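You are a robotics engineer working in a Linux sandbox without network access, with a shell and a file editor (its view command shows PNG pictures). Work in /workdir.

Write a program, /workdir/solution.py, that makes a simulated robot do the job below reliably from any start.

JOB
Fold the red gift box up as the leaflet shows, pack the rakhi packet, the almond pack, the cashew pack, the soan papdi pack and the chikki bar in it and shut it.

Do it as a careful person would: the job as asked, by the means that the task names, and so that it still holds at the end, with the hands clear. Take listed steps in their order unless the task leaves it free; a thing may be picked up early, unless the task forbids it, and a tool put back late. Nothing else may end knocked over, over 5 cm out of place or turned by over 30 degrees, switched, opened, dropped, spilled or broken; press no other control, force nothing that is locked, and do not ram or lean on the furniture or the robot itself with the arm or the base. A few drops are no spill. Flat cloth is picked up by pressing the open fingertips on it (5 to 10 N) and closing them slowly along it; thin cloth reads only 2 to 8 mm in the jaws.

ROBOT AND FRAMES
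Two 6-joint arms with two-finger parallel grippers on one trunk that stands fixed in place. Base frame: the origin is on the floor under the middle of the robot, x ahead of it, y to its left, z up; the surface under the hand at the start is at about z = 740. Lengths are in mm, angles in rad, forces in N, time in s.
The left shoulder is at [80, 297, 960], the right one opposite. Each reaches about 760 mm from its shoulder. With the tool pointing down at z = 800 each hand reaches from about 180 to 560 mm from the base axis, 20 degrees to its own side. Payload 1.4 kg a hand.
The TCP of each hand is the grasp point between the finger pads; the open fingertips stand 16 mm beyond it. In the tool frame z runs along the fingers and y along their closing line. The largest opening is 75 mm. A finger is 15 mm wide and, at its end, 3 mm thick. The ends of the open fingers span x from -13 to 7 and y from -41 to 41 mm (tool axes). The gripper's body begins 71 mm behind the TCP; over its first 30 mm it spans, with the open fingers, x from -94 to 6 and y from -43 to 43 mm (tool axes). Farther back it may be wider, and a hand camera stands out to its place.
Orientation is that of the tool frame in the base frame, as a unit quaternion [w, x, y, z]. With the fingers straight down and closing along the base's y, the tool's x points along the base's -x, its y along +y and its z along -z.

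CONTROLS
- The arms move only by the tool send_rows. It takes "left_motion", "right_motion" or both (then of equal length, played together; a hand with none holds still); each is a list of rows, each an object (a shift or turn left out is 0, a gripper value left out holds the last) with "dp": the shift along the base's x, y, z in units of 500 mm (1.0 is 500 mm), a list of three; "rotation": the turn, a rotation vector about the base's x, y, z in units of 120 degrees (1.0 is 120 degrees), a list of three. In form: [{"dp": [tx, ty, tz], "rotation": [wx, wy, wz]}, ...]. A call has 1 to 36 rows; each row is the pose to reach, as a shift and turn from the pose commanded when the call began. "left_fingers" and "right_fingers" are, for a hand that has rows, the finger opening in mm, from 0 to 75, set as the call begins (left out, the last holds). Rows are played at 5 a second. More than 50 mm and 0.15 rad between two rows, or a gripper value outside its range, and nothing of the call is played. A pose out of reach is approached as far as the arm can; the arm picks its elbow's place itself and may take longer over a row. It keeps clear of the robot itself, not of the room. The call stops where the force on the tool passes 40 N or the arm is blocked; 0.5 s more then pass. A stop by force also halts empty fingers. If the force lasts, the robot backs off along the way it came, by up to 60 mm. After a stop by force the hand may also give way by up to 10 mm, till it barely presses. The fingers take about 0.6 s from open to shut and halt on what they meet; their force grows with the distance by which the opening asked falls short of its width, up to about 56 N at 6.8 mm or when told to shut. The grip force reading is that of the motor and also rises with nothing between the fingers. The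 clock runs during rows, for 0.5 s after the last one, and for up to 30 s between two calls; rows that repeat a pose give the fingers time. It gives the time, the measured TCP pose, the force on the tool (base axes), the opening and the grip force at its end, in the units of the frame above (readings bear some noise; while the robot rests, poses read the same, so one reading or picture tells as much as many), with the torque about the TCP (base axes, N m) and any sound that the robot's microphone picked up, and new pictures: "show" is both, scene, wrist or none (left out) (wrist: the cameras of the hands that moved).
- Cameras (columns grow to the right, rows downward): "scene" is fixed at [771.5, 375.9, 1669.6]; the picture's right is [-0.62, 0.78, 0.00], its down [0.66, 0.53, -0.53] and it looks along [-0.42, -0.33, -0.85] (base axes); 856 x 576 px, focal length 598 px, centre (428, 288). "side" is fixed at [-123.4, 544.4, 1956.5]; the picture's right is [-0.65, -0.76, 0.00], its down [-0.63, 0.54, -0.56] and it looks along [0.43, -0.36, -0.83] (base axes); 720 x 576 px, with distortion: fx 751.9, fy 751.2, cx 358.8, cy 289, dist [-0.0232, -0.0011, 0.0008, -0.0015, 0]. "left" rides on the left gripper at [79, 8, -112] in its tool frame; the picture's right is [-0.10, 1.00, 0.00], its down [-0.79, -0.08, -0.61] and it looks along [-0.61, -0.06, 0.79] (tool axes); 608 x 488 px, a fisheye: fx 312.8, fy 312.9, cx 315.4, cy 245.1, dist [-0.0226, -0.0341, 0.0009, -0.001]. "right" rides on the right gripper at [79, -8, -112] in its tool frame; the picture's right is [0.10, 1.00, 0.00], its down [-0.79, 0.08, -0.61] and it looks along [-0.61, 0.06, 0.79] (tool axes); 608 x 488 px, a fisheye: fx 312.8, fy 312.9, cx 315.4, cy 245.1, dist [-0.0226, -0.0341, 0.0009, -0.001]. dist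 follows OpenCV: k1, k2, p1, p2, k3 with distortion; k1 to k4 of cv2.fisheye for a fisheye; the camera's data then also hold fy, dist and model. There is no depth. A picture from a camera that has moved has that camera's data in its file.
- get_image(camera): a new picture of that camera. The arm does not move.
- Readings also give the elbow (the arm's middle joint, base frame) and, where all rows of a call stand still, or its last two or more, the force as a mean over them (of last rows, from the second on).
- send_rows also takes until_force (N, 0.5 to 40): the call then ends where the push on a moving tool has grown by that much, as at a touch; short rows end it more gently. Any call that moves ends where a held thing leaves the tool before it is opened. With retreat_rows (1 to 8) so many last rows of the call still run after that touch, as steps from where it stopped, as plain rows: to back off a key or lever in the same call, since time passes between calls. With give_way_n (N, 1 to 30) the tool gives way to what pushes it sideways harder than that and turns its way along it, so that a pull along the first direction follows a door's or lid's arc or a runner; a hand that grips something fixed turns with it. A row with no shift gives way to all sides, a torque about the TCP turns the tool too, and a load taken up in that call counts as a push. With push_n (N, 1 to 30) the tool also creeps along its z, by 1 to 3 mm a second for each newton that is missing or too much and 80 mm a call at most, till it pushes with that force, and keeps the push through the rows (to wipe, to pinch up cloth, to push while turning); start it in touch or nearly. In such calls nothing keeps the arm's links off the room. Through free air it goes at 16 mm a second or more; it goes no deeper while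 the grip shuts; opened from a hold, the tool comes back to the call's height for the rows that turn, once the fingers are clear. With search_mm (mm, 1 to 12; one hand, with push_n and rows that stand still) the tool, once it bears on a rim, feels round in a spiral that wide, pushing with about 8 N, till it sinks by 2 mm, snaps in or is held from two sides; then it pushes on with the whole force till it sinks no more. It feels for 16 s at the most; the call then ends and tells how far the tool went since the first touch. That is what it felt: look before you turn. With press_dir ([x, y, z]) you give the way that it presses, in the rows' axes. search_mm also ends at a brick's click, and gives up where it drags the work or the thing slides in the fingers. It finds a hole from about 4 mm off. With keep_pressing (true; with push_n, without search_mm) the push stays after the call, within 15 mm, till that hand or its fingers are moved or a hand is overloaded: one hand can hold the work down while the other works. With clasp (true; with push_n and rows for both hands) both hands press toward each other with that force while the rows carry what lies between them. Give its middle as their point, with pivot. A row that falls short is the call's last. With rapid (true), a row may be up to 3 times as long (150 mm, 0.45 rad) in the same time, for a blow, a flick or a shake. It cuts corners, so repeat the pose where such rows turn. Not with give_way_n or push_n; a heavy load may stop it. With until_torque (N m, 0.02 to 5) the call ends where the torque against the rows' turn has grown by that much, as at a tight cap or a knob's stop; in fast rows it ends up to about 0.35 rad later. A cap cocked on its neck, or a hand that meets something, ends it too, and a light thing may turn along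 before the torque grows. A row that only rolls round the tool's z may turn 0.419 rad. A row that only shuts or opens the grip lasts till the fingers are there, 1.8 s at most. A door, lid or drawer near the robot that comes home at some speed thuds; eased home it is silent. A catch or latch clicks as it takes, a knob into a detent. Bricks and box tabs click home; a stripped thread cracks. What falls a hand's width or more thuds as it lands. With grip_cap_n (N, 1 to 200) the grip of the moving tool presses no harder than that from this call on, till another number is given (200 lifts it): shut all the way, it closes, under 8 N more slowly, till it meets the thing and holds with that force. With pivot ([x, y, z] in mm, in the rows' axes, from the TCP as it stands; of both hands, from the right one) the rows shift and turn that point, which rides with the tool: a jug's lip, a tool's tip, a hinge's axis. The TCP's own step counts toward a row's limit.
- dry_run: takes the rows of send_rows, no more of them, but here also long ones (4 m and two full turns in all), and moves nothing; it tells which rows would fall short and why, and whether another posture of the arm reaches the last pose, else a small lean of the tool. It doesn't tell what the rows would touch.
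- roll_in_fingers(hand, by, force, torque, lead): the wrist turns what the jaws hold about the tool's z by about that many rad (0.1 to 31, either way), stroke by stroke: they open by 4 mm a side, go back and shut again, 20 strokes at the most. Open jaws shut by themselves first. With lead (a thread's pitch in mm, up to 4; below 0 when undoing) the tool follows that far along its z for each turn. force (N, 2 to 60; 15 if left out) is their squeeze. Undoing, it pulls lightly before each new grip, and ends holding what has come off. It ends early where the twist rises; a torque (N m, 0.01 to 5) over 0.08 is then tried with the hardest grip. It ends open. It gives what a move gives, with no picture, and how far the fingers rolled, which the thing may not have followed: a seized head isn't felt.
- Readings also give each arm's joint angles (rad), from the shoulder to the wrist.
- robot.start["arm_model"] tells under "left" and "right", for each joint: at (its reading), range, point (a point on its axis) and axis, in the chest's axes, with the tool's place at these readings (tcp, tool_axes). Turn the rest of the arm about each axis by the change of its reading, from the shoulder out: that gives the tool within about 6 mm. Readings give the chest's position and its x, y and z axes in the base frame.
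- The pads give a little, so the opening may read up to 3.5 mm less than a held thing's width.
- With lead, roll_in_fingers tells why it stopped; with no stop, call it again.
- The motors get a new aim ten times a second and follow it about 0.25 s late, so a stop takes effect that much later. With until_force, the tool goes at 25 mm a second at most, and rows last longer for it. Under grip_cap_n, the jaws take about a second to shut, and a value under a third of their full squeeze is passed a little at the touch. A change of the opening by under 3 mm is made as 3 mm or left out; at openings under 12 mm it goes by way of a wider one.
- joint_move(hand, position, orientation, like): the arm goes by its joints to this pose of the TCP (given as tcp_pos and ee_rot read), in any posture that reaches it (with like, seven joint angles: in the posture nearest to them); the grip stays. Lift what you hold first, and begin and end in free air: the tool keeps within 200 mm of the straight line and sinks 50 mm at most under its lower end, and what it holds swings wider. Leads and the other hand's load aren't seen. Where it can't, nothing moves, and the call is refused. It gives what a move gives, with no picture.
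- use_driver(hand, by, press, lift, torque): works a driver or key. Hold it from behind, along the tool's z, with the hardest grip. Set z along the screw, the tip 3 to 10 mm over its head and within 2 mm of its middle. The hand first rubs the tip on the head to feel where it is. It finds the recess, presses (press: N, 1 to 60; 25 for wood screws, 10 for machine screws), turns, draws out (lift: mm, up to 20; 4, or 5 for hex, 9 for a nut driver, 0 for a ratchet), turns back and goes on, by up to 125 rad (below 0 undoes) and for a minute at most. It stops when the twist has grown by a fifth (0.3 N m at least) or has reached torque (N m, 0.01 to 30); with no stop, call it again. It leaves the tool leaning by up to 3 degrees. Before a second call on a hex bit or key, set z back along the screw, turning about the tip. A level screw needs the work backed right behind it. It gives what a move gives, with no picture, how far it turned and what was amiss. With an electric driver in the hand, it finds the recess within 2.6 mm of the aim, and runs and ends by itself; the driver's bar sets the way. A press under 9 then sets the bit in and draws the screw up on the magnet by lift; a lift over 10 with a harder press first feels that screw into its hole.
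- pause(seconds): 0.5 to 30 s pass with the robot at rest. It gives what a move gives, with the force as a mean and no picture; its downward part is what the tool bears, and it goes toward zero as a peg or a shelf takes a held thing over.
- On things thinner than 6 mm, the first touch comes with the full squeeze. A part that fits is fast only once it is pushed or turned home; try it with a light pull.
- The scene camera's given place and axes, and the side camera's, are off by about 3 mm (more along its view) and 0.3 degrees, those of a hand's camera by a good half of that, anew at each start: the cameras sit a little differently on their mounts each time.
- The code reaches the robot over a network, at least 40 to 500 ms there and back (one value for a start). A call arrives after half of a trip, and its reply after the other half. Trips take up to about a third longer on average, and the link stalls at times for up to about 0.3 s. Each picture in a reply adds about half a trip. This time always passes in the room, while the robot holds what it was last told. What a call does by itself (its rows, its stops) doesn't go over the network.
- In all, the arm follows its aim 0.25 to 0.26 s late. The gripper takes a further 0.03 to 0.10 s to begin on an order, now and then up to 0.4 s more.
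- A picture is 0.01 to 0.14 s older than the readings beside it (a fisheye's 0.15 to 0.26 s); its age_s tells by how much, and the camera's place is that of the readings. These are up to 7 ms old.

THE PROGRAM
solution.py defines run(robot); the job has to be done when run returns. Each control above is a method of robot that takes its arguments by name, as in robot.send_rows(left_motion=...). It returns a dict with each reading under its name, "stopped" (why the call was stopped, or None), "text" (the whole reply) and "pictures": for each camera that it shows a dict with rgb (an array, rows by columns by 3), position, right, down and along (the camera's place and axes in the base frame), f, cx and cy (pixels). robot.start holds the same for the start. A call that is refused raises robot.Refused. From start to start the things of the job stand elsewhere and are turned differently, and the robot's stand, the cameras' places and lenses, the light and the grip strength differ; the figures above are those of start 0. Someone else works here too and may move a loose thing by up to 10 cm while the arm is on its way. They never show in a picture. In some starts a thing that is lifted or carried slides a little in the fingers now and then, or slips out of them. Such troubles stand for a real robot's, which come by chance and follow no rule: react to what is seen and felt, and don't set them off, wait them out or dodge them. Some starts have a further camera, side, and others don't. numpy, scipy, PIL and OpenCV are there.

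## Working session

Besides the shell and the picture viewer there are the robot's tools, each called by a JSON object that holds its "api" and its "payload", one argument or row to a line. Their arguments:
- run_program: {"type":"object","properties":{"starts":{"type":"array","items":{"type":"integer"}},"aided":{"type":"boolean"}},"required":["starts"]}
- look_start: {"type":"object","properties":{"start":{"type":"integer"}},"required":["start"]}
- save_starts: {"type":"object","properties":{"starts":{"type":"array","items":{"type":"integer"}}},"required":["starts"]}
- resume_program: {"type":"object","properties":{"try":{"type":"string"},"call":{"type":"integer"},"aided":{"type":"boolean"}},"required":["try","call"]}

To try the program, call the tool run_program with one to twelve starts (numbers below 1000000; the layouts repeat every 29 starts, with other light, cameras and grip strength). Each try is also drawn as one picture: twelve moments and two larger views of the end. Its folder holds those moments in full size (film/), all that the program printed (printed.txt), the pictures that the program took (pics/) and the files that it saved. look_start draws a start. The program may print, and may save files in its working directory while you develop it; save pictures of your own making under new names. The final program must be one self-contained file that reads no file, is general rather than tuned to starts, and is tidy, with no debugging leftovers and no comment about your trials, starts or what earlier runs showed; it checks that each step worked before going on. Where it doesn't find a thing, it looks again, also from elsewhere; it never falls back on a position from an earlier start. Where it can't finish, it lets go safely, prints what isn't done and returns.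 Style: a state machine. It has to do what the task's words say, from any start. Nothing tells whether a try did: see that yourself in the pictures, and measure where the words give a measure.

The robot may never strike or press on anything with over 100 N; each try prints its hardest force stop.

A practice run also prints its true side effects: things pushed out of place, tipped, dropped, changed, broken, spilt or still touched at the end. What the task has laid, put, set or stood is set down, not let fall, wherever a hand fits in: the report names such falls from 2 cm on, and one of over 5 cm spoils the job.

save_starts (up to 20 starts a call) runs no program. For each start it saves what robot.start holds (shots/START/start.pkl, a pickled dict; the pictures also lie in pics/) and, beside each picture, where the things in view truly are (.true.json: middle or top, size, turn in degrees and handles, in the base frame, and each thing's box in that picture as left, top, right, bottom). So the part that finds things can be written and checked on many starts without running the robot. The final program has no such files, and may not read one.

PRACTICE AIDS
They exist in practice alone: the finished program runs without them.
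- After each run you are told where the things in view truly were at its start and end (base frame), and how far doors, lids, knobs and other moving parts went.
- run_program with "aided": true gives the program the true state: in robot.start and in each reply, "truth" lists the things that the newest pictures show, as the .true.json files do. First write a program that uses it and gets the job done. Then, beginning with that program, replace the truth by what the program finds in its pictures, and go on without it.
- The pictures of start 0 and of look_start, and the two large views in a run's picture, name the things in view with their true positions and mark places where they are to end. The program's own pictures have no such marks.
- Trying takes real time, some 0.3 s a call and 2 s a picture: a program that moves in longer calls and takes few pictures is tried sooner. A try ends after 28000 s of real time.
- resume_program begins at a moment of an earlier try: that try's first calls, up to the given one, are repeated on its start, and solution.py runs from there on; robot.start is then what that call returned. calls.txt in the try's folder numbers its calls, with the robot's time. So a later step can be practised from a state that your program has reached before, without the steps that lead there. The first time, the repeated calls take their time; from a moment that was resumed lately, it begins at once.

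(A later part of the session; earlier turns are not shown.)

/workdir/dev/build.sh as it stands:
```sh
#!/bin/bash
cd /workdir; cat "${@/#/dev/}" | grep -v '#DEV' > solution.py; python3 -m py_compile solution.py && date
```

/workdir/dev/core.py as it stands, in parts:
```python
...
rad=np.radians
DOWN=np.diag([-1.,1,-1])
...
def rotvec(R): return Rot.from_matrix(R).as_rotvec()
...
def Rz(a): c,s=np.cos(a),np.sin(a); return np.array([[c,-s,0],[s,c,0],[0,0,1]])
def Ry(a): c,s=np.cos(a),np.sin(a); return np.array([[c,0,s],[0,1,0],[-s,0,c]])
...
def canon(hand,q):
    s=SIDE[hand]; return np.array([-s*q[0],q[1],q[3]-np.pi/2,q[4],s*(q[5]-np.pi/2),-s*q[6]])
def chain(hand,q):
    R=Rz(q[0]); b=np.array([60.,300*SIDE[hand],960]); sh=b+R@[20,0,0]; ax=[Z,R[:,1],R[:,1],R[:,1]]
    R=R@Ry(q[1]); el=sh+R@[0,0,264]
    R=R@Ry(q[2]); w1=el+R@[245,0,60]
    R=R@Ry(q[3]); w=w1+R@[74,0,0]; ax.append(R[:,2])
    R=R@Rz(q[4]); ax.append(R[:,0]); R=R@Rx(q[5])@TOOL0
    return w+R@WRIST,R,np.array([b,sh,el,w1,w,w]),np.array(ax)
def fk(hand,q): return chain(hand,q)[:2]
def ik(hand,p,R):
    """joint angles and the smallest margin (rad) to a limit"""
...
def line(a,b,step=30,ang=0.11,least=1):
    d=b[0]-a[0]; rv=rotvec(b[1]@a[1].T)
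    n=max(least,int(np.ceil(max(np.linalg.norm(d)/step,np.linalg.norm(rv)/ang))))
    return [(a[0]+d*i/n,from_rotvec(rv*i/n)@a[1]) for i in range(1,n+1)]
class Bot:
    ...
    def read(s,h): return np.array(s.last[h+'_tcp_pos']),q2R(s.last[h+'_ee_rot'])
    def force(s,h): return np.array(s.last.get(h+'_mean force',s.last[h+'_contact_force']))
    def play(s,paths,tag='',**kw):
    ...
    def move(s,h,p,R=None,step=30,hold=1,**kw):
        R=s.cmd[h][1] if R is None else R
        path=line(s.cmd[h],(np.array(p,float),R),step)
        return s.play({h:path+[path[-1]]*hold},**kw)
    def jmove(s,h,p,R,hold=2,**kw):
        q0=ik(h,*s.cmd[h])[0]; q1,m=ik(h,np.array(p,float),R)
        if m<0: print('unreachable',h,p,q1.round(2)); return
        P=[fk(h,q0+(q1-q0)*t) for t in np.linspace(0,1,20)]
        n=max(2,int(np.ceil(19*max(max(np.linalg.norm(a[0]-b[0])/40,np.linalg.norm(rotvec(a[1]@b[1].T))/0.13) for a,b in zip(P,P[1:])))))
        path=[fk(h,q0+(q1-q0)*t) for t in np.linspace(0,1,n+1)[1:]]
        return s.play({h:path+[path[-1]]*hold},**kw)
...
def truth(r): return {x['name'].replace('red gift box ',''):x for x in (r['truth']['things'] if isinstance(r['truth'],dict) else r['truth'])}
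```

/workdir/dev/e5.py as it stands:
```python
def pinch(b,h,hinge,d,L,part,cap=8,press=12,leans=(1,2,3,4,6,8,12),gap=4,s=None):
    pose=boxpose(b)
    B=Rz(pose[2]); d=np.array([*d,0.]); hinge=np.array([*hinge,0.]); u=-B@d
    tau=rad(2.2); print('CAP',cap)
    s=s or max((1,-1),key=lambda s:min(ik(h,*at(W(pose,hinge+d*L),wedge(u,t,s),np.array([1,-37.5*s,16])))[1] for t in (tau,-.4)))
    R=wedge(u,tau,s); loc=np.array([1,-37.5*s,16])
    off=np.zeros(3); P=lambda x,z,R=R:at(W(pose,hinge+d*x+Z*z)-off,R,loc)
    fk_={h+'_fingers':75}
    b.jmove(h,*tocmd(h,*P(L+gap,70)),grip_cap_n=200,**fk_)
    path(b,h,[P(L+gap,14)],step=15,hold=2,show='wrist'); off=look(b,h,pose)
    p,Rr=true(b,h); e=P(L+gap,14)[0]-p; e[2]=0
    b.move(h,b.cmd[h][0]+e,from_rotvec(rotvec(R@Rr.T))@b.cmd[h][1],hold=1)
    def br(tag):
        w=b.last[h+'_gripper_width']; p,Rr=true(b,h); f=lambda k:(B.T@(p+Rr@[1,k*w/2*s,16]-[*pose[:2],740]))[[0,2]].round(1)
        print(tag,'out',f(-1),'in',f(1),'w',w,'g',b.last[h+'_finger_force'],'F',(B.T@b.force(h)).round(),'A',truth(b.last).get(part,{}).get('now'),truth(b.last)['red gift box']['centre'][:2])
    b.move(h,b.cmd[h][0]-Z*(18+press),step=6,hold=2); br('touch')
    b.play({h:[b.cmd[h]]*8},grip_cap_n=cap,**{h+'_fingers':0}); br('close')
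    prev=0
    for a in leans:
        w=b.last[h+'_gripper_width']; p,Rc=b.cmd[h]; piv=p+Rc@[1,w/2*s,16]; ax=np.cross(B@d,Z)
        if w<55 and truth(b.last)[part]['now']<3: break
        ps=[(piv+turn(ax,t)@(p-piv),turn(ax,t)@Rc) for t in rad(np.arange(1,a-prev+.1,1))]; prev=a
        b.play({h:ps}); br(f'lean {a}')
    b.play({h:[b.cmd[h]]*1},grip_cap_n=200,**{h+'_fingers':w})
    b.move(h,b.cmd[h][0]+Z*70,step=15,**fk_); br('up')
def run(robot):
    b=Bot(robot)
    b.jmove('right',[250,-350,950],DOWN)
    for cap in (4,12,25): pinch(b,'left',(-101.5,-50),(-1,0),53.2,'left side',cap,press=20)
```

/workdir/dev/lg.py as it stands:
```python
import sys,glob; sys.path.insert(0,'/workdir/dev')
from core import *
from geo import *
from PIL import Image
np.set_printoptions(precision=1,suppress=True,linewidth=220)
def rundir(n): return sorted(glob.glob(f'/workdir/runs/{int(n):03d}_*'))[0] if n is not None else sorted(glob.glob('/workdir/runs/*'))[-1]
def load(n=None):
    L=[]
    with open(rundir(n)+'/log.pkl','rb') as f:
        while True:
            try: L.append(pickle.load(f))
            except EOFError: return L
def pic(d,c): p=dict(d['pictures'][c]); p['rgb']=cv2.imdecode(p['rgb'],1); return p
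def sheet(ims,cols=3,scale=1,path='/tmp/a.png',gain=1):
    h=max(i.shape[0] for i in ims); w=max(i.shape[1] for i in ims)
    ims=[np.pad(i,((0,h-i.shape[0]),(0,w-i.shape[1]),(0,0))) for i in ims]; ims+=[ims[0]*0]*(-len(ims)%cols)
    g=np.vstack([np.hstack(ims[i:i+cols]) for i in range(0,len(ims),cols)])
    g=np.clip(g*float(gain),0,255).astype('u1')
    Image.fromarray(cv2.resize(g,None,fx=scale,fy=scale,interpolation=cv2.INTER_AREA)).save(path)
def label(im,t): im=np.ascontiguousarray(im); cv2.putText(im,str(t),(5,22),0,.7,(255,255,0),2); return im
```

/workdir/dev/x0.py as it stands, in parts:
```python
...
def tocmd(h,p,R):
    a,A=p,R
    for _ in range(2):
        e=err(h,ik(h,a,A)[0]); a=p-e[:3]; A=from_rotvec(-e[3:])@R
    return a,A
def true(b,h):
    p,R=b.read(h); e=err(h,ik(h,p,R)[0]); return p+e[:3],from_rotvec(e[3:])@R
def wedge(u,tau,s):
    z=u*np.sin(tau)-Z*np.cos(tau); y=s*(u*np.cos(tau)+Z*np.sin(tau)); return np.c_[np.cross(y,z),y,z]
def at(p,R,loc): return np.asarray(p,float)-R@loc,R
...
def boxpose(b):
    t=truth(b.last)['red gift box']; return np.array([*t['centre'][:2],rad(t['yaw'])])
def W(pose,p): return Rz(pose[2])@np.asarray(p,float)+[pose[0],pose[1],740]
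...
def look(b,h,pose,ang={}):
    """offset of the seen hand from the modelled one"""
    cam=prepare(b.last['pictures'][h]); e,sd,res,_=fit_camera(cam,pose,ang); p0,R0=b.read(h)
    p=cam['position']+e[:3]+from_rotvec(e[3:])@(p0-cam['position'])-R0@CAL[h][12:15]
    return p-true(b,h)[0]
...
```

```bash
cd /workdir; python3 - <<'E'
s=open('dev/e5.py').read()
s=s[:s.index('def run')]+'''def run(robot):
    b=Bot(robot)
    for cap in (6,10,16): pinch(b,'right',(101.5,40),(1,0),53.2,'right side',cap,press=42,leans=(2,4,7,10,13,16,20,25))
'''
s=s.replace("if w<55 and","if w<57 and").replace("print(tag,'out'","print(tag,'o'").replace("b.move(h,b.cmd[h][0]+Z*70,step=15,**fk_); br('up')","b.move(h,b.cmd[h][0]+Z*press,step=15,hold=1,**fk_); br('rel'); b.move(h,b.cmd[h][0]+Z*70,step=15,**fk_); br('up')")
s="np.set_printoptions(suppress=True)\n"+s
open('dev/e5.py','w').write(s)
E
cd dev; ./build.sh core.py geo.py carton.py x0.py e5.py
```

```text
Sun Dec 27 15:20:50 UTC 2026
```

{"api": "run_program", "payload": {
  "starts": [12],
  "aided": true
}}

```text
start 12: the program ran to its end; ended at 98 s after 47 calls; force stops 0; side effects: none; picture: runs/012_start12/film.png
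truly, at the start (base frame, mm): red gift box middle [408.0, 62.0, 742.0], turned -170.0 degrees; rakhi packet middle [321.0, 450.0, 748.0], turned -17.0 degrees; red gift box inside top [408.0, 61.0, 743.0], turned -170.0 degrees; almond pack middle [437.0, 437.0, 750.0], turned -163.0 degrees; cashew pack middle [535.0, 453.0, 750.0], turned -93.0 degrees; soan papdi pack middle [339.0, 312.0, 750.0], turned -61.0 degrees; chikki bar middle [442.0, -360.0, 748.0], turned -114.0 degrees; red gift box inner wall middle [377.0, 232.0, 742.0], turned to 0.0 degrees (shut 90.0, open 0.0); red gift box right lid wing middle [333.0, -180.0, 742.0], turned to 0.0 degrees (shut 90.0, open 0.0); red gift box lid flap middle [466.0, -257.0, 742.0], turned to -0.0 degrees (shut 90.0, open 0.0); red gift box wall top middle [382.0, 203.0, 742.0], turned to -0.0 degrees (shut 90.0, open 0.0); red gift box front wall middle [387.0, 174.0, 742.0], turned to -0.0 degrees (shut 90.0, open 0.0); red gift box right front ear middle [262.0, 150.0, 742.0], turned to -0.0 degrees (shut 90.0, open 0.0); red gift box lid middle [448.0, -155.0, 741.0], turned to 0.1 degrees (shut 90.0, open 0.0); red gift box left front ear middle [513.0, 196.0, 742.0], turned to -0.0 degrees (shut 90.0, open 0.0); red gift box right back ear middle [302.0, -72.0, 742.0], turned to -0.0 degrees (shut 90.0, open 0.0)
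truly, at the end (base frame, mm): red gift box middle [382.0, 64.0, 741.0], turned -169.0 degrees; rakhi packet middle [321.0, 450.0, 748.0], turned -17.0 degrees; red gift box inside top [382.0, 62.0, 743.0], turned -169.0 degrees; almond pack middle [437.0, 437.0, 750.0], turned -163.0 degrees; cashew pack middle [535.0, 453.0, 750.0], turned -93.0 degrees; soan papdi pack middle [339.0, 312.0, 750.0], turned -61.0 degrees; chikki bar middle [442.0, -360.0, 748.0], turned -114.0 degrees; red gift box right side middle [256.0, 39.0, 744.0], turned to 5.4 degrees (shut 90.0, open 0.0); red gift box right back ear middle [278.0, -71.0, 744.0], turned to 0.1 degrees (shut 90.0, open 0.0); red gift box back wall middle [404.0, -47.0, 742.0], turned to 0.0 degrees (shut 90.0, open 0.0); red gift box right front ear middle [234.0, 149.0, 744.0], turned to -0.0 degrees (shut 90.0, open 0.0); red gift box right lid wing middle [310.0, -179.0, 742.0], turned to 0.0 degrees (shut 90.0, open 0.0); red gift box front wall middle [360.0, 175.0, 742.0], turned to 0.1 degrees (shut 90.0, open 0.0); red gift box wall top middle [354.0, 204.0, 742.0], turned to -0.0 degrees (shut 90.0, open 0.0); red gift box lid middle [425.0, -153.0, 742.0], turned to -0.0 degrees (shut 90.0, open 0.0); red gift box inner wall middle [348.0, 233.0, 742.0], turned to -0.0 degrees (shut 90.0, open 0.0)
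truly, parts that move: red gift box inner wall turns from 90 (shut) to 0 (open) degrees: 0 at the start, 0 to 0 on the way, -0 at the end; red gift box right lid wing turns from 90 (shut) to 0 (open) degrees: 0 at the start, 0 to 0 on the way, 0 at the end; red gift box lid flap turns from 90 (shut) to 0 (open) degrees: -0 at the start, -0 to -0 on the way, -0 at the end; red gift box wall top turns from 90 (shut) to 0 (open) degrees: -0 at the start, -0 to -0 on the way, -0 at the end; red gift box front wall turns from 90 (shut) to 0 (open) degrees: -0 at the start, -0 to 0.2 on the way, 0.1 at the end; red gift box right front ear turns from 90 (shut) to 0 (open) degrees: -0 at the start, -0 to -0 on the way, -0 at the end; red gift box lid turns from 90 (shut) to 0 (open) degrees: 0.1 at the start, -0.2 to 0.1 on the way, -0 at the end; red gift box left front ear turns from 90 (shut) to 0 (open) degrees: -0 at the start, -0 to -0 on the way, -0 at the end
 F [ 6.  2. 15.] A 14.0 [407.0, 63.0]
lean 16 o [152.2  10.9] in [91.4 -3.1] w 62.4 g 4.3 F [ 4.  1. 15.] A 17.7 [407.0, 63.0]
lean 20 o [117.1   2. ] in [101.9  -2.2] w 15.8 g 0.1 F [ 2.  2. 13.] A 2.8 [399.0, 63.0]
rel o [168.9  27.8] in [99.2  0.7] w 74.9 g 0.1 F [ 1. -1.  4.] A 2.9 [399.0, 63.0]
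up o [161.   82.8] in [90.4 57.7] w 74.9 g 0.0 F [ 0.  0. -1.] A 2.9 [400.0, 63.0]
CAP 10
touch o [158.   -6.8] in [83.1 -4.1] w 74.9 g 0.0 F [ 2.  2. 21.] A 2.9 [400.0, 63.0]
close o [155.7  -6.7] in [90.  -4.4] w 65.7 g 7.7 F [ 4.  2. 20.] A 3.2 [399.0, 63.0]
lean 2 o [155.8  -6.2] in [90.2 -4.6] w 65.7 g 6.5 F [ 6.  1. 18.] A 3.8 [399.0, 63.0]
lean 4 o [155.7  -4.5] in [90.  -4.6] w 65.7 g 6.9 F [ 7.  0. 18.] A 5.5 [399.0, 63.0]
lean 7 o [154.7  -0.5] in [91.8 -4.3] w 63.0 g 9.1 F [ 6.  2. 18.] A 9.4 [399.0, 63.0]
lean 10 o [154.4   3.4] in [92.1 -3.8] w 62.7 g 8.0 F [ 5.  1. 16.] A 13.2 [399.0, 63.0]
lean 13 o [153.9   6.9] in [92.1 -3.7] w 62.7 g 7.5 F [ 5.  1. 16.] A 13.9 [399.0, 63.0]
lean 16 o [142.3   7.6] in [95.6 -3. ] w 47.9 g 0.0 F [ 1. -1. 14.] A 3.6 [400.0, 64.0]
lean 20 o [121.6   3.7] in [100.4  -2.3] w 22.1 g 0.0 F [-2. -1. 14.] A 3.6 [395.0, 64.0]
lean 25 o [106.9  -1.7] in [106.9  -1.7] w 0.0 g 44.8 F [-0.  1. 11.] A 3.6 [390.0, 64.0]
rel o [170.7  34.6] in [104.1   1.1] w 74.6 g 0.1 F [-1. -3.  4.] A 3.6 [390.0, 64.0]
up o [161.8  87.1] in [93.5 56.3] w 74.9 g 0.1 F [ 0. -0. -1.] A 3.6 [391.0, 64.0]
CAP 16
touch o [158.4  -6.8] in [83.6 -4.3] w 74.9 g 0.1 F [ 2.  3. 21.] A 3.6 [391.0, 64.0]
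close o [156.4  -6.8] in [94.8 -4.6] w 61.7 g 10.4 F [ 5.  1. 21.] A 3.8 [389.0, 64.0]
lean 2 o [156.4  -6.1] in [95.  -4.7] w 61.4 g 10.1 F [ 8.  0. 19.] A 4.4 [389.0, 64.0]
lean 4 o [155.9  -3.6] in [94.8 -4.5] w 61.1 g 15.7 F [ 7.  1. 18.] A 7.0 [389.0, 64.0]
lean 7 o [155.7  -0.4] in [94.7 -4.3] w 61.1 g 14.7 F [ 5.  0. 18.] A 10.5 [389.0, 64.0]
lean 10 o [155.3   3.7] in [95.  -3.8] w 60.7 g 13.9 F [ 5.  1. 18.] A 13.9 [389.0, 64.0]
lean 13 o [154.5   7.3] in [94.8 -3.5] w 60.7 g 12.6 F [ 5.  1. 16.] A 15.1 [389.0, 64.0]
lean 16 o [153.8  10.7] in [95.  -3.1] w 60.4 g 11.1 F [ 4.  1. 16.] A 18.8 [389.0, 64.0]
lean 20 o [142.3  10.9] in [99.8 -2.6] w 44.6 g 0.0 F [ 1. -1. 13.] A 5.4 [389.0, 64.0]
lean 25 o [109.5  -1.3] in [109.5  -1.3] w 0.0 g 0.0 F [-4. -3. 11.] A 5.4 [380.0, 64.0]
rel o [173.5  35.8] in [107.5   1.3] w 74.6 g 0.0 F [-1. -3.  3.] A 5.4 [380.0, 64.0]
up o [160.7  88.6] in [92.5 57.7] w 74.9 g 0.1 F [ 1. -0. -1.] A 5.4 [382.0, 64.0]
```

```bash
cd /workdir; head -12 runs/012*/printed.txt
```

```text
CAP 6
touch o [158.2  -6.5] in [83.3 -4. ] w 74.9 g 0.1 F [ 2.  3. 20.] A 0.0 [408.0, 62.0]
close o [156.1  -6.7] in [88.5 -4.2] w 67.7 g 4.3 F [ 3.  2. 20.] A 0.1 [406.0, 62.0]
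lean 2 o [156.   -5.9] in [88.3 -4.5] w 67.7 g 4.2 F [ 7.  1. 18.] A 0.8 [406.0, 62.0]
lean 4 o [155.4  -4.4] in [87.7 -4.4] w 67.7 g 4.0 F [ 6.  1. 17.] A 2.4 [406.0, 62.0]
lean 7 o [153.9   0.2] in [91.  -4.1] w 63.0 g 7.8 F [ 6.  2. 16.] A 6.9 [407.0, 63.0]
lean 10 o [154.    2.9] in [91.6 -3.8] w 62.7 g 6.9 F [ 5.  2. 16.] A 9.7 [407.0, 63.0]
lean 13 o [153.2   7. ] in [91.4 -3.7] w 62.7 g 5.7 F [ 6.  2. 15.] A 14.0 [407.0, 63.0]
lean 16 o [152.2  10.9] in [91.4 -3.1] w 62.4 g 4.3 F [ 4.  1. 15.] A 17.7 [407.0, 63.0]
lean 20 o [117.1   2. ] in [101.9  -2.2] w 15.8 g 0.1 F [ 2.  2. 13.] A 2.8 [399.0, 63.0]
rel o [168.9  27.8] in [99.2  0.7] w 74.9 g 0.1 F [ 1. -1.  4.] A 2.9 [399.0, 63.0]
up o [161.   82.8] in [90.4 57.7] w 74.9 g 0.0 F [ 0.  0. -1.] A 2.9 [400.0, 63.0]
```

```bash
cd /workdir; python3 - <<'E'
s=open('dev/e5.py').read()
s=s[:s.index('def run')]+'''def run(robot):
    b=Bot(robot)
    for cap in (7,7,7): pinch(b,'right',(101.5,40),(1,0),53.2,'right side',cap,press=42,leans=(3,6,8,9,10,11,12,13,14,15,16,17,18,19,20,22,24,26,28))
'''
s=s.replace("print(tag,'o'","print(tag,b.last['time_s'],'o'").replace("truth(b.last)['red gift box']['centre'][:2])","truth(b.last)['red gift box']['centre'],'rel',round(f(-1)[1]+6.3-53.2*np.sin(rad(truth(b.last)[part]['now'])),1),file=open('out.txt','a'))")
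open('dev/e5.py','w').write(s)
E
cd dev; ./build.sh core.py geo.py carton.py x0.py e5.py
```

```text
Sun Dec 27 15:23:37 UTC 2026
```

{"api": "run_program", "payload": {
  "starts": [12],
  "aided": true
}}

```text
start 12: the program ran to its end; ended at 126 s after 81 calls; force stops 0; side effects: none; picture: runs/013_start12/film.png
truly, at the start (base frame, mm): red gift box middle [408.0, 62.0, 742.0], turned -170.0 degrees; rakhi packet middle [321.0, 450.0, 748.0], turned -17.0 degrees; red gift box inside top [408.0, 61.0, 743.0], turned -170.0 degrees; almond pack middle [437.0, 437.0, 750.0], turned -163.0 degrees; cashew pack middle [535.0, 453.0, 750.0], turned -93.0 degrees; soan papdi pack middle [339.0, 312.0, 750.0], turned -61.0 degrees; chikki bar middle [442.0, -360.0, 748.0], turned -114.0 degrees; red gift box inner wall middle [377.0, 232.0, 742.0], turned to 0.0 degrees (shut 90.0, open 0.0); red gift box right lid wing middle [333.0, -180.0, 742.0], turned to 0.0 degrees (shut 90.0, open 0.0); red gift box lid flap middle [466.0, -257.0, 742.0], turned to -0.0 degrees (shut 90.0, open 0.0); red gift box wall top middle [382.0, 203.0, 742.0], turned to -0.0 degrees (shut 90.0, open 0.0); red gift box front wall middle [387.0, 174.0, 742.0], turned to -0.0 degrees (shut 90.0, open 0.0); red gift box right front ear middle [262.0, 150.0, 742.0], turned to -0.0 degrees (shut 90.0, open 0.0); red gift box lid middle [448.0, -155.0, 741.0], turned to 0.1 degrees (shut 90.0, open 0.0); red gift box left front ear middle [513.0, 196.0, 742.0], turned to -0.0 degrees (shut 90.0, open 0.0); red gift box right back ear middle [302.0, -72.0, 742.0], turned to -0.0 degrees (shut 90.0, open 0.0)
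truly, at the end (base frame, mm): red gift box middle [410.0, 65.0, 741.0], turned -170.0 degrees; rakhi packet middle [321.0, 450.0, 748.0], turned -17.0 degrees; red gift box inside top [410.0, 64.0, 743.0], turned -170.0 degrees; almond pack middle [437.0, 437.0, 750.0], turned -163.0 degrees; cashew pack middle [535.0, 453.0, 750.0], turned -93.0 degrees; soan papdi pack middle [339.0, 312.0, 750.0], turned -61.0 degrees; chikki bar middle [442.0, -360.0, 748.0], turned -114.0 degrees; red gift box right side middle [284.0, 44.0, 749.0], turned to 16.1 degrees (shut 90.0, open 0.0); red gift box right back ear middle [304.0, -67.0, 749.0], turned to 0.2 degrees (shut 90.0, open 0.0); red gift box back wall middle [429.0, -46.0, 741.0], turned to 0.0 degrees (shut 90.0, open 0.0); red gift box right front ear middle [265.0, 155.0, 749.0], turned to -0.0 degrees (shut 90.0, open 0.0); red gift box right lid wing middle [332.0, -176.0, 742.0], turned to 0.0 degrees (shut 90.0, open 0.0); red gift box front wall middle [390.0, 177.0, 742.0], turned to 0.3 degrees (shut 90.0, open 0.0); red gift box wall top middle [385.0, 207.0, 742.0], turned to -0.0 degrees (shut 90.0, open 0.0); red gift box lid middle [447.0, -153.0, 741.0], turned to -0.0 degrees (shut 90.0, open 0.0); red gift box inner wall middle [380.0, 236.0, 742.0], turned to -0.0 degrees (shut 90.0, open 0.0)
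truly, parts that move: red gift box inner wall turns from 90 (shut) to 0 (open) degrees: 0 at the start, 0 to 0 on the way, -0 at the end; red gift box right lid wing turns from 90 (shut) to 0 (open) degrees: 0 at the start, 0 to 0 on the way, 0 at the end; red gift box lid flap turns from 90 (shut) to 0 (open) degrees: -0 at the start, -0 to -0 on the way, -0 at the end; red gift box wall top turns from 90 (shut) to 0 (open) degrees: -0 at the start, -0 to -0 on the way, -0 at the end; red gift box front wall turns from 90 (shut) to 0 (open) degrees: -0 at the start, -0 to 0.4 on the way, 0.3 at the end; red gift box right front ear turns from 90 (shut) to 0 (open) degrees: -0 at the start, -0 to -0 on the way, -0 at the end; red gift box lid turns from 90 (shut) to 0 (open) degrees: 0.1 at the start, -0.2 to 0.1 on the way, -0 at the end; red gift box left front ear turns from 90 (shut) to 0 (open) degrees: -0 at the start, -0 to -0 on the way, -0 at the end
CAP 7
CAP 7
CAP 7
```

```bash
cd /workdir; cat runs/013*/out.txt | tr -s ' '
```

```text
touch 10.3 o [158.5 -6.5] in [83.7 -3.9] w 74.9 g 0.1 F [ 1. 2. 20.] A -0.0 [408.0, 62.0, 742.0] rel -0.2
close 17.4 o [156.7 -6.6] in [90.1 -4.3] w 66.7 g 6.7 F [ 4. 2. 20.] A 0.2 [405.0, 62.0, 741.0] rel -0.5
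lean 3 18.7 o [156.5 -5.2] in [90.2 -4.5] w 66.3 g 6.5 F [ 7. 1. 18.] A 1.7 [406.0, 62.0, 741.0] rel -0.5
lean 6 20.0 o [156.1 -1.7] in [89.8 -4.3] w 66.3 g 5.9 F [ 6. 1. 17.] A 5.3 [406.0, 62.0, 741.0] rel -0.3
lean 8 21.1 o [155.8 0.7] in [89.6 -4.2] w 66.3 g 5.1 F [ 6. 1. 17.] A 7.9 [406.0, 62.0, 741.0] rel -0.3
lean 9 22.0 o [156. 2.3] in [90. -4.] w 66.3 g 4.6 F [ 5. 1. 16.] A 9.3 [406.0, 62.0, 741.0] rel 0.0
lean 10 22.9 o [155.6 3.3] in [90. -4.] w 66.0 g 4.3 F [ 7. 2. 16.] A 10.5 [406.0, 62.0, 741.0] rel -0.1
lean 11 24.3 o [155.2 5.3] in [92.8 -3.6] w 63.0 g 11.6 F [ 4. 0. 17.] A 12.7 [406.0, 62.0, 741.0] rel -0.1
lean 12 25.3 o [155. 6.3] in [92.8 -3.5] w 63.0 g 10.3 F [ 5. 1. 16.] A 13.9 [406.0, 62.0, 741.0] rel -0.2
lean 13 26.2 o [154.5 7.4] in [92.8 -3.6] w 62.7 g 10.2 F [ 6. 2. 15.] A 15.3 [406.0, 62.0, 741.0] rel -0.3
lean 14 27.1 o [154.2 8.5] in [92.6 -3.5] w 62.7 g 9.1 F [ 5. 1. 16.] A 16.4 [406.0, 62.0, 741.0] rel -0.2
lean 15 28.0 o [154.1 9.9] in [92.9 -3.4] w 62.7 g 8.6 F [ 4. 2. 15.] A 17.9 [406.0, 62.0, 741.0] rel -0.2
lean 16 28.9 o [153.7 10.8] in [92.9 -3.2] w 62.4 g 8.1 F [ 4. 1. 16.] A 19.0 [406.0, 62.0, 741.0] rel -0.2
lean 17 29.8 o [153.4 12.2] in [92.9 -3. ] w 62.4 g 7.4 F [ 6. 2. 17.] A 20.4 [406.0, 62.0, 741.0] rel -0.0
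lean 18 30.7 o [152.9 13.6] in [93.1 -2.8] w 62.0 g 6.8 F [ 5. 1. 15.] A 21.9 [406.0, 62.0, 741.0] rel 0.1
lean 19 31.6 o [152.5 14.5] in [92.9 -2.7] w 62.0 g 5.7 F [ 4. 1. 15.] A 22.8 [406.0, 62.0, 741.0] rel 0.2
lean 20 32.5 o [152. 16.1] in [92.8 -2.3] w 62.0 g 5.0 F [ 4. 2. 14.] A 24.3 [406.0, 62.0, 741.0] rel 0.5
lean 22 34.2 o [150.2 17.9] in [95.1 -2.1] w 58.7 g 5.9 F [ 0. -0. 14.] A 25.5 [407.0, 62.0, 741.0] rel 1.3
lean 24 35.3 o [149.5 19.6] in [95. -2.1] w 58.7 g 5.2 F [ 3. 1. 14.] A 27.4 [407.0, 62.0, 741.0] rel 1.4
lean 26 36.6 o [146.1 20.2] in [95.8 -2.2] w 55.1 g 0.1 F [ 1. 2. 14.] A 9.3 [406.0, 62.0, 741.0] rel 17.9
lean 28 39.6 o [110.5 -0.5] in [110.5 -0.5] w 0.0 g 0.1 F [-5. -3. 9.] A 9.3 [394.0, 63.0, 741.0] rel -2.8
rel 42.5 o [172.4 40. ] in [108.2 2.1] w 74.6 g 0.1 F [-0. -3. 2.] A 9.3 [395.0, 62.0, 741.0] rel 37.7
up 44.4 o [159.2 92.9] in [92.8 58.3] w 74.9 g 0.1 F [-0. -0. -1.] A 9.3 [396.0, 62.0, 741.0] rel 90.6
touch 52.8 o [157.8 -6.9] in [82.9 -4.4] w 74.9 g 0.1 F [ 3. 3. 21.] A 9.3 [396.0, 62.0, 741.0] rel -9.2
close 59.9 o [155.8 -6.8] in [85.5 -4.4] w 70.3 g 5.7 F [ 3. 1. 21.] A 9.1 [394.0, 62.0, 741.0] rel -8.9
lean 3 61.2 o [155.5 -5.5] in [85.5 -4.6] w 70.0 g 4.1 F [ 6. 2. 18.] A 10.3 [394.0, 62.0, 741.0] rel -8.7
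lean 6 63.0 o [154.6 -2. ] in [87. -4.4] w 67.7 g 11.3 F [ 6. 1. 18.] A 14.3 [395.0, 62.0, 741.0] rel -8.8
lean 8 64.2 o [154.2 1.2] in [86.7 -4. ] w 67.7 g 9.9 F [ 6. 2. 18.] A 17.6 [395.0, 62.0, 741.0] rel -8.6
lean 9 65.1 o [154.1 2. ] in [86.7 -3.8] w 67.7 g 9.2 F [ 4. 2. 16.] A 18.3 [395.0, 62.0, 741.0] rel -8.4
lean 10 66.0 o [153.6 3.8] in [86.7 -3.9] w 67.3 g 8.7 F [ 4. 2. 16.] A 20.2 [395.0, 62.0, 741.0] rel -8.3
lean 11 67.0 o [153.5 4.9] in [86.8 -3.8] w 67.3 g 7.3 F [ 7. 2. 17.] A 21.6 [395.0, 62.0, 741.0] rel -8.4
lean 12 67.9 o [153.2 5.8] in [86.9 -3.8] w 67.0 g 7.2 F [ 5. 2. 17.] A 22.7 [395.0, 62.0, 741.0] rel -8.4
lean 13 68.8 o [152.9 7.5] in [86.9 -3.6] w 67.0 g 5.8 F [ 4. 1. 16.] A 24.4 [395.0, 62.0, 741.0] rel -8.2
lean 14 69.7 o [152.6 8.4] in [86.9 -3.4] w 66.7 g 5.3 F [ 5. 2. 16.] A 25.4 [395.0, 62.0, 741.0] rel -8.1
lean 15 70.6 o [152.1 9.9] in [86.7 -3.3] w 66.7 g 3.6 F [ 5. 1. 16.] A 27.0 [395.0, 62.0, 741.0] rel -8.0
lean 16 71.5 o [150.8 10.5] in [88.9 -3.3] w 63.4 g 4.9 F [ 4. 2. 16.] A 27.2 [396.0, 63.0, 741.0] rel -7.5
lean 17 72.9 o [149.4 11.5] in [90.8 -3.2] w 60.4 g 6.5 F [ 3. 0. 15.] A 28.1 [397.0, 63.0, 741.0] rel -7.3
lean 18 73.8 o [149.2 12.4] in [90.8 -3.1] w 60.4 g 6.1 F [ 4. 1. 15.] A 29.2 [397.0, 63.0, 741.0] rel -7.3
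lean 19 74.7 o [148.7 13.9] in [91. -2.9] w 60.1 g 5.5 F [ 4. 1. 15.] A 30.8 [397.0, 63.0, 741.0] rel -7.0
lean 20 75.7 o [148.4 14.9] in [90.9 -2.7] w 60.1 g 4.6 F [ 3. 1. 14.] A 31.6 [397.0, 63.0, 741.0] rel -6.7
lean 22 77.2 o [146.8 16.2] in [93.2 -2.7] w 56.8 g 4.5 F [ 3. 0. 15.] A 32.3 [399.0, 63.0, 741.0] rel -5.9
lean 24 78.9 o [143.9 16.6] in [98.3 -1.8] w 49.2 g 10.8 F [-0. -0. 12.] A 23.4 [403.0, 64.0, 741.0] rel 1.8
lean 26 80.0 o [142.9 18.6] in [98. -1.6] w 49.2 g 11.1 F [ 3. 2. 14.] A 25.4 [403.0, 64.0, 741.0] rel 2.1
lean 28 81.1 o [142.2 19.8] in [98.2 -1.3] w 48.8 g 9.9 F [ 3. 3. 13.] A 26.9 [403.0, 64.0, 741.0] rel 2.0
rel 83.5 o [163.7 37.2] in [98. 1.4] w 74.9 g 0.1 F [-2. -3. 3.] A 11.8 [403.0, 64.0, 741.0] rel 32.6
up 85.4 o [157.5 91.2] in [91.1 56.8] w 74.9 g 0.1 F [-1. -0. -1.] A 11.8 [403.0, 64.0, 741.0] rel 86.6
touch 93.9 o [156.6 -6.9] in [81.8 -4. ] w 74.9 g 0.0 F [ 2. 2. 21.] A 11.8 [403.0, 64.0, 741.0] rel -11.5
close 101.0 o [155.2 -6.8] in [85. -4.4] w 70.3 g 4.5 F [ 3. 1. 20.] A 11.8 [401.0, 64.0, 741.0] rel -11.4
lean 3 102.8 o [154.6 -5.6] in [86.6 -4.7] w 68.0 g 11.0 F [ 6. 1. 17.] A 13.2 [401.0, 64.0, 741.0] rel -11.4
lean 6 104.1 o [154. -1.7] in [86.3 -4.3] w 67.7 g 9.5 F [ 5. 1. 18.] A 17.1 [401.0, 64.0, 741.0] rel -11.0
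lean 8 105.2 o [153.8 0.8] in [86.2 -4.2] w 67.7 g 7.7 F [ 5. 0. 17.] A 19.9 [401.0, 64.0, 741.0] rel -11.0
lean 9 106.1 o [153.3 2.3] in [86.3 -4.1] w 67.3 g 7.2 F [ 5. 1. 17.] A 21.5 [401.0, 64.0, 741.0] rel -10.9
lean 10 107.0 o [153.2 3.3] in [86.3 -4. ] w 67.3 g 6.8 F [ 6. 1. 16.] A 22.7 [401.0, 64.0, 741.0] rel -10.9
lean 11 107.9 o [153.1 4.5] in [86.6 -3.7] w 67.0 g 6.0 F [ 5. 0. 17.] A 23.9 [401.0, 64.0, 741.0] rel -10.8
lean 12 108.8 o [152.6 6. ] in [86.3 -3.6] w 67.0 g 4.6 F [ 4. 0. 18.] A 25.4 [401.0, 64.0, 741.0] rel -10.5
lean 13 110.3 o [151.6 7.2] in [88.5 -3.5] w 64.0 g 6.7 F [ 3. 0. 16.] A 26.7 [402.0, 65.0, 741.0] rel -10.4
lean 14 111.2 o [151. 8.4] in [88.4 -3.4] w 63.7 g 5.9 F [ 4. 1. 16.] A 28.0 [402.0, 65.0, 741.0] rel -10.3
lean 15 112.1 o [150.8 9.3] in [88.4 -3.5] w 63.7 g 5.1 F [ 5. 0. 15.] A 29.2 [402.0, 65.0, 741.0] rel -10.4
lean 16 113.1 o [150.4 10.4] in [88.6 -3.5] w 63.4 g 10.3 F [ 6. 1. 19.] A 30.7 [402.0, 65.0, 741.0] rel -10.5
lean 17 114.0 o [149.8 11.8] in [91.2 -2.9] w 60.4 g 6.4 F [ 3. 2. 16.] A 31.7 [403.0, 65.0, 741.0] rel -9.9
lean 18 114.9 o [149.3 12.8] in [91.3 -2.8] w 60.1 g 6.0 F [ 3. 1. 15.] A 32.8 [403.0, 65.0, 741.0] rel -9.7
lean 19 115.8 o [148.8 13.7] in [91.1 -2.9] w 60.1 g 4.6 F [ 3. -1. 14.] A 34.2 [403.0, 65.0, 741.0] rel -9.9
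lean 20 116.7 o [148.5 14.8] in [91. -2.9] w 60.1 g 3.9 F [ 3. 0. 14.] A 35.4 [403.0, 65.0, 741.0] rel -9.7
lean 22 117.8 o [147.4 16.2] in [93.8 -2.7] w 56.8 g 5.8 F [ 4. 1. 15.] A 37.2 [403.0, 65.0, 741.0] rel -9.7
lean 24 118.9 o [146.7 18.2] in [93.8 -2.5] w 56.8 g 4.7 F [ 1. 1. 13.] A 39.4 [403.0, 65.0, 741.0] rel -9.3
lean 26 120.5 o [143.5 18.6] in [99.4 -1.5] w 48.5 g 9.1 F [ 3. 1. 12.] A 30.9 [408.0, 65.0, 741.0] rel -2.4
lean 28 121.6 o [142.9 20.3] in [99.4 -1.1] w 48.5 g 8.8 F [ 2. 2. 13.] A 32.5 [408.0, 65.0, 741.0] rel -2.0
rel 124.0 o [164.3 38. ] in [98.8 1.7] w 74.9 g 0.0 F [-1. -3. 3.] A 16.1 [408.0, 65.0, 741.0] rel 29.5
up 126.0 o [156.9 91.3] in [90.4 56.9] w 74.9 g 0.1 F [-1. -0. -1.] A 16.1 [410.0, 65.0, 741.0] rel 82.8
```

```bash
cd /workdir/dev; cat > a9.py <<'E'
from lg import *
np.set_printoptions(precision=3)
A=[];h='right'
for d in load(11)[2:27]:
    if d['stopped']: continue
    q=canon(h,d[h+'_joint angles']); qc=ik(h,*d['cmd'][h])[0]
    p,R,pts,ax=chain(h,q); J=np.array([np.r_[np.cross(a,p-o)/1e3,a] for a,o in zip(ax,pts)]).T
    F=np.array(d.get(h+'_mean force',d[h+'_contact_force']))
    A.append(np.r_[qc-q,-J.T@np.r_[F,d[h+'_ft_torque']]]); print(d['n'],(qc-q),A[-1][6:])
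A=np.array(A); print((A[:,:6]*A[:,6:]).sum(0)/(A[:,:6]**2).sum(0))
E
python3 a9.py
```

```text
2 [0.001 0.013 0.    0.    0.003 0.001] [ 0.015  0.089 -0.081 -0.14   0.026 -0.025]
3 [ 0.001  0.026  0.005 -0.018  0.003  0.001] [-0.177  1.795  0.464 -0.553 -0.025 -0.054]
4 [ 0.001  0.054  0.008 -0.05   0.003  0.001] [-0.149  3.461  0.975 -0.985  0.076 -0.051]
5 [ 0.001  0.074  0.026 -0.099  0.003  0.001] [-0.329  5.126  1.581 -1.38  -0.001 -0.085]
6 [ 0.001  0.109  0.037 -0.159  0.005  0.001] [-0.423  8.031  2.745 -1.987  0.1   -0.094]
8 [ 0.     0.096  0.036 -0.181  0.007 -0.002] [-0.552  8.157  2.477 -2.641  0.113 -0.111]
9 [-0.002  0.053  0.037 -0.139  0.009 -0.004] [-0.24   6.009  2.664 -1.338  0.121 -0.069]
10 [-0.002  0.095  0.038 -0.183  0.01  -0.004] [-0.591  8.116  2.641 -2.483  0.104 -0.081]
11 [-0.     0.086  0.032 -0.202  0.017 -0.002] [-0.445  7.695  2.251 -2.675  0.208 -0.05 ]
12 [ 0.001  0.083  0.021 -0.217  0.025  0.001] [-0.308  6.866  1.539 -2.905  0.292 -0.055]
13 [ 0.001  0.073  0.015 -0.24   0.032  0.001] [-0.06   6.003  0.773 -3.136  0.36  -0.102]
14 [-0.014  0.086  0.05  -0.195  0.031 -0.018] [-0.948  8.532  3.695 -1.895  0.049 -0.128]
15 [-0.014  0.091  0.055 -0.179  0.018 -0.016] [-1.2    8.969  3.856 -1.953 -0.099 -0.132]
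16 [-0.016  0.091  0.061 -0.162  0.005 -0.015] [-1.201  9.139  4.159 -1.698 -0.213 -0.167]
17 [-0.017  0.095  0.066 -0.144 -0.005 -0.016] [-1.404  9.552  4.494 -1.525 -0.344 -0.168]
18 [ 0.     0.093  0.041 -0.186  0.009 -0.002] [-0.544  8.389  2.905 -2.453  0.207 -0.098]
19 [ 0.004  0.09   0.047 -0.184  0.041  0.003] [-0.092  8.579  3.716 -1.901  0.502  0.041]
20 [ 0.01   0.09   0.045 -0.176  0.078  0.01 ] [ 0.252  8.356  3.655 -1.844  0.882  0.158]
21 [ 0.014  0.086  0.046 -0.17   0.117  0.021] [ 0.503  8.333  3.74  -1.716  1.206  0.188]
22 [ 0.023  0.084  0.044 -0.158  0.174  0.035] [ 1.201  7.879  3.452 -1.653  1.858  0.376]
23 [-0.018  0.09   0.043 -0.188  0.035  0.   ] [-1.14   8.138  2.758 -2.441  0.021 -0.064]
24 [-0.036  0.093  0.034 -0.196 -0.02  -0.025] [-1.643  7.546  2.284 -2.472 -0.565 -0.311]
25 [-0.084  0.103  0.004 -0.186 -0.026 -0.035] [-2.673  5.45  -0.494 -3.644 -1.294 -0.636]
26 [ 0.     0.091  0.043 -0.19   0.01   0.   ] [-0.561  8.429  3.589 -1.989  0.192 -0.048]
[39.504 87.029 72.531 12.356 10.928 12.57 ]
```

```bash
cd /workdir; cat >> dev/x0.py <<'E'
np.set_printoptions(suppress=True)
KP=np.array([80,80,80,10.5,10.5,10.5])/1.1
def log(*a): print(*a,file=open('out.txt','a'))
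def ff(h,pose,F,loc):
    q,m=ik(h,*tocmd(h,*pose)); p,R,pts,ax=chain(h,q); c=p+R@loc
    return fk(h,q+np.array([np.cross(a,c-o)@F for a,o in zip(ax,pts)])/1e3/KP)
def go(b,h,cmds,step=30,ang=.11,hold=1,**kw):
    out=[]; c=b.cmd[h]
    for t in cmds: out+=line(c,t,step,ang); c=t
    m=min(ik(h,*q)[1] for q in out)
    if m<0: log('LIMIT',h,kw.get('tag'),round(m,2))
    return b.play({h:out+[out[-1]]*hold},**kw)
def lean_home(h,p,a,roll=0):
    d=np.array([p[0]-60,p[1]-300*SIDE[h]]); return Rz(np.arctan2(d[1],d[0]))@Ry(-a)@Rz(roll)@DOWN
def hold(b,h,p,F=22,a=rad(25),roll=0):
    R=lean_home(h,p,a,roll); loc=np.array([6,0,16.]); P=lambda z:at(p+Z*z,R,loc)
    b.jmove(h,*tocmd(h,*P(60)),**{h+'_fingers':60})
    go(b,h,[tocmd(h,*P(8)),tocmd(h,*P(-2))],step=10,hold=0); go(b,h,[ff(h,P(0),-Z*F,loc)],step=10,ang=.05,hold=2); log('hold',b.force(h).round(1),b.last['stopped'])
E
cat > dev/e7.py <<'E'
def run(robot):
    b=Bot(robot); pose=boxpose(b); B=Rz(pose[2]); h='left'; part='left side'
    hinge=np.array([-101.5,-50,0]); d=np.array([-1.,0,0]); L=53.2; u=-B@d; tau=rad(8); D=B@d
    opts=[(s,be) for s in(1,-1) for be in(rad(20),rad(-20))]
    mk=lambda s,be,t=tau:wedge(u,t,s)@Ry(be)
    s,be=max(opts,key=lambda o:ik(h,*at(W(pose,hinge+d*L),mk(*o),np.array([1,-37.5*o[0],16])))[1]); R=mk(s,be)
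    loc=np.array([6 if (R@X)[2]<0 else -5,-37.5*s,16]); log(s,be,loc)
    off=np.zeros(3); P=lambda x,z,R=R:at(W(pose,hinge+d*x+Z*z)-off,R,loc)
    def br(tag):
        p,Rr=true(b,h); t=truth(b.last); tip=B.T@(p+Rr@loc+off-W(pose,hinge))
        log(b.n,tag,'tip',round(tip@d,1),round(tip[2],1),'rot',np.degrees(B.T@rotvec(Rr@R.T)).round(1),'F',round(b.force(h)@D,1),b.force(h)[2],'A',t.get(part,{}).get('now'),t['red gift box']['centre'],t['red gift box']['tilt'],b.last['stopped'] or '')
    b.jmove(h,*tocmd(h,*P(L+4,70)),left_fingers=75)
    hold(b,'right',W(pose,(-10,60,2.8)))
    go(b,h,[tocmd(h,*P(L+4,12))],step=15,hold=2,show='both'); off=look(b,h,pose); log(off); br('above')
    go(b,h,[ff(h,P(L+3,0),-Z*3,loc)],step=5,hold=2); br('touch')
    go(b,h,[ff(h,P(L,0),-Z*2-D*6,loc)],step=8,hold=3); br('push')
    def arc(th,e,Fa,Ft):
        t=rad(th); a=D*np.cos(t)+Z*np.sin(t); n=-D*np.sin(t)+Z*np.cos(t)
        return ff(h,P(L*np.cos(t),L*np.sin(t)-e),-a*Fa+n*Ft,loc)
    for th in(3,6,10,15,20,25,30,35):
        go(b,h,[arc(th,0,6,min(th,20)/20*3)],step=3); br(f'arc {th}')
    go(b,h,[tocmd(h,*P(L+15,30))],step=8,show='wrist'); br('off')
    for top in(60,90,115,140,160):
        a0=truth(b.last)[part]['now']
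        if a0<7: break
        e=min(10,L*np.sin(rad(a0))-2); z=L*np.sin(rad(a0))-e; x=L*np.cos(rad(a0))
        go(b,h,[tocmd(h,*P(x+15,z)),ff(h,P(x,z),-D*4,loc)],step=8,hold=2); br('hook')
        for th in list(np.arange(a0+15,top,15))+[top]:
            if th<80: c=arc(th,e,max(0,4*(1-th/60)),4)
            else: t=rad(th); c=ff(h,P(43*np.cos(t),43*np.sin(t)),(-D*np.sin(t)+Z*np.cos(t))*5,loc)
            go(b,h,[c],step=5); br(f'arc {th:.0f}')
        go(b,h,[tocmd(h,*P(L*np.cos(t:=rad(th))+18,L*np.sin(t)+(8 if th>100 else -8))),tocmd(h,*P(L+10,50))],step=8,show='both'); br('off')
        b.last=robot.pause(seconds=10); br('wait')
E
cd dev; ./build.sh core.py geo.py carton.py x0.py e7.py
```

```text
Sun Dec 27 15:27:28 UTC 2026
```

{"api": "run_program", "payload": {
  "starts": [12],
  "aided": true
}}

```text
start 12: the program ran to its end; ended at 35 s after 16 calls; force stops 0; side effects: gift is still touched; gift back is still touched; picture: runs/014_start12/film.png
truly, at the start (base frame, mm): red gift box middle [408.0, 62.0, 742.0], turned -170.0 degrees; rakhi packet middle [321.0, 450.0, 748.0], turned -17.0 degrees; red gift box inside top [408.0, 61.0, 743.0], turned -170.0 degrees; almond pack middle [437.0, 437.0, 750.0], turned -163.0 degrees; cashew pack middle [535.0, 453.0, 750.0], turned -93.0 degrees; soan papdi pack middle [339.0, 312.0, 750.0], turned -61.0 degrees; chikki bar middle [442.0, -360.0, 748.0], turned -114.0 degrees; red gift box inner wall middle [377.0, 232.0, 742.0], turned to 0.0 degrees (shut 90.0, open 0.0); red gift box right lid wing middle [333.0, -180.0, 742.0], turned to 0.0 degrees (shut 90.0, open 0.0); red gift box lid flap middle [466.0, -257.0, 742.0], turned to -0.0 degrees (shut 90.0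, open 0.0); red gift box wall top middle [382.0, 203.0, 742.0], turned to -0.0 degrees (shut 90.0, open 0.0); red gift box front wall middle [387.0, 174.0, 742.0], turned to -0.0 degrees (shut 90.0, open 0.0); red gift box right front ear middle [262.0, 150.0, 742.0], turned to -0.0 degrees (shut 90.0, open 0.0); red gift box lid middle [448.0, -155.0, 741.0], turned to 0.1 degrees (shut 90.0, open 0.0); red gift box left front ear middle [513.0, 196.0, 742.0], turned to -0.0 degrees (shut 90.0, open 0.0); red gift box right back ear middle [302.0, -72.0, 742.0], turned to -0.0 degrees (shut 90.0, open 0.0)
truly, at the end (base frame, mm): red gift box middle [402.0, 61.0, 741.0], turned -168.0 degrees; rakhi packet middle [321.0, 450.0, 748.0], turned -17.0 degrees; red gift box inside top [403.0, 60.0, 743.0], turned -168.0 degrees; almond pack middle [437.0, 437.0, 750.0], turned -163.0 degrees; cashew pack middle [535.0, 453.0, 750.0], turned -93.0 degrees; soan papdi pack middle [339.0, 312.0, 750.0], turned -61.0 degrees; chikki bar middle [442.0, -360.0, 748.0], turned -114.0 degrees; red gift box back wall middle [426.0, -50.0, 741.0], turned to 0.1 degrees (shut 90.0, open 0.0); red gift box left side middle [528.0, 88.0, 741.0], turned to 0.0 degrees (shut 90.0, open 0.0); red gift box left front ear middle [504.0, 198.0, 742.0], turned to 0.0 degrees (shut 90.0, open 0.0); red gift box left back ear middle [551.0, -22.0, 741.0], turned to 0.1 degrees (shut 90.0, open 0.0); red gift box right back ear middle [300.0, -75.0, 742.0], turned to 0.1 degrees (shut 90.0, open 0.0); red gift box right side middle [277.0, 35.0, 742.0], turned to 0.1 degrees (shut 90.0, open 0.0); red gift box lid middle [448.0, -155.0, 741.0], turned to -0.0 degrees (shut 90.0, open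 0.0); red gift box front wall middle [379.0, 172.0, 742.0], turned to -0.0 degrees (shut 90.0, open 0.0); red gift box wall top middle [373.0, 201.0, 742.0], turned to 0.0 degrees (shut 90.0, open 0.0)
truly, parts that move: red gift box inner wall turns from 90 (shut) to 0 (open) degrees: 0 at the start, 0 to 0 on the way, 0 at the end; red gift box right lid wing turns from 90 (shut) to 0 (open) degrees: 0 at the start, 0 to 0 on the way, 0 at the end; red gift box lid flap turns from 90 (shut) to 0 (open) degrees: -0 at the start, -0 to -0 on the way, -0 at the end; red gift box wall top turns from 90 (shut) to 0 (open) degrees: -0 at the start, -0 to -0 on the way, 0 at the end; red gift box front wall turns from 90 (shut) to 0 (open) degrees: -0 at the start, -0 to -0 on the way, -0 at the end; red gift box right front ear turns from 90 (shut) to 0 (open) degrees: -0 at the start, -0 to -0 on the way, -0 at the end; red gift box lid turns from 90 (shut) to 0 (open) degrees: 0.1 at the start, -0 to 0.1 on the way, -0 at the end; red gift box left front ear turns from 90 (shut) to 0 (open) degrees: -0 at the start, -0 to -0 on the way, 0 at the end
```

```bash
cd /workdir; cat runs/014*/out.txt | tr -s ' '
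```

```text
-1 -0.3490658503988659 [ 6. 37.5 16. ]
hold [ 0.9 -0.2 20.7] None
[-0.87134848 0.46838029 0.52136793]
5 above tip 59.4 21.0 rot [-0. 0.7 0.3] F -0.9 1.3 A 0.0 [408.0, 62.0, 741.0] 0 
6 touch tip 52.4 -1.3 rot [-0.7 -0.7 0.1] F -2.9 2.8 A 0.0 [408.0, 62.0, 741.0] 0 
7 push tip 48.6 -1.5 rot [-0.7 -1.2 0.1] F 7.7 3.08 A 0.0 [408.0, 62.0, 741.0] 0 
8 arc 3 tip 48.6 -0.7 rot [-0.7 -1.2 0.2] F 5.7 -0.2 A 0.1 [408.0, 62.0, 741.0] 0 
9 arc 6 tip 48.5 -0.5 rot [-0.7 -1.2 0.2] F 5.6 -1.3 A 0.2 [408.0, 62.0, 741.0] 0 
10 arc 10 tip 48.4 0.5 rot [-0.7 -1.2 0.2] F 8.0 -1.7 A 1.1 [407.0, 62.0, 741.0] 0 
11 arc 15 tip 48.0 4.5 rot [-0.5 -0.9 0.2] F 9.4 -1.5 A 5.2 [407.0, 62.0, 741.0] 0 
12 arc 20 tip 46.6 7.1 rot [-0.6 -1. 0.2] F 9.9 -2.4 A 7.6 [406.0, 62.0, 741.0] 0 
13 arc 25 tip 44.8 9.2 rot [-0.8 -1.1 0.2] F 9.3 -2.8 A 10.2 [405.0, 62.0, 741.0] 0 
14 arc 30 tip 42.2 11.2 rot [-0.9 -1.2 0.2] F 9.3 -3.0 A 12.0 [404.0, 61.0, 741.0] 0 
15 arc 35 tip 40.0 12.1 rot [-1.2 -1.4 0.1] F 8.7 -3.0 A 13.1 [402.0, 61.0, 741.0] 0 
16 off tip 67.7 35.8 rot [ 0.3 0.4 -0. ] F 0.2 0.1 A 0.0 [402.0, 61.0, 741.0] 0 
```

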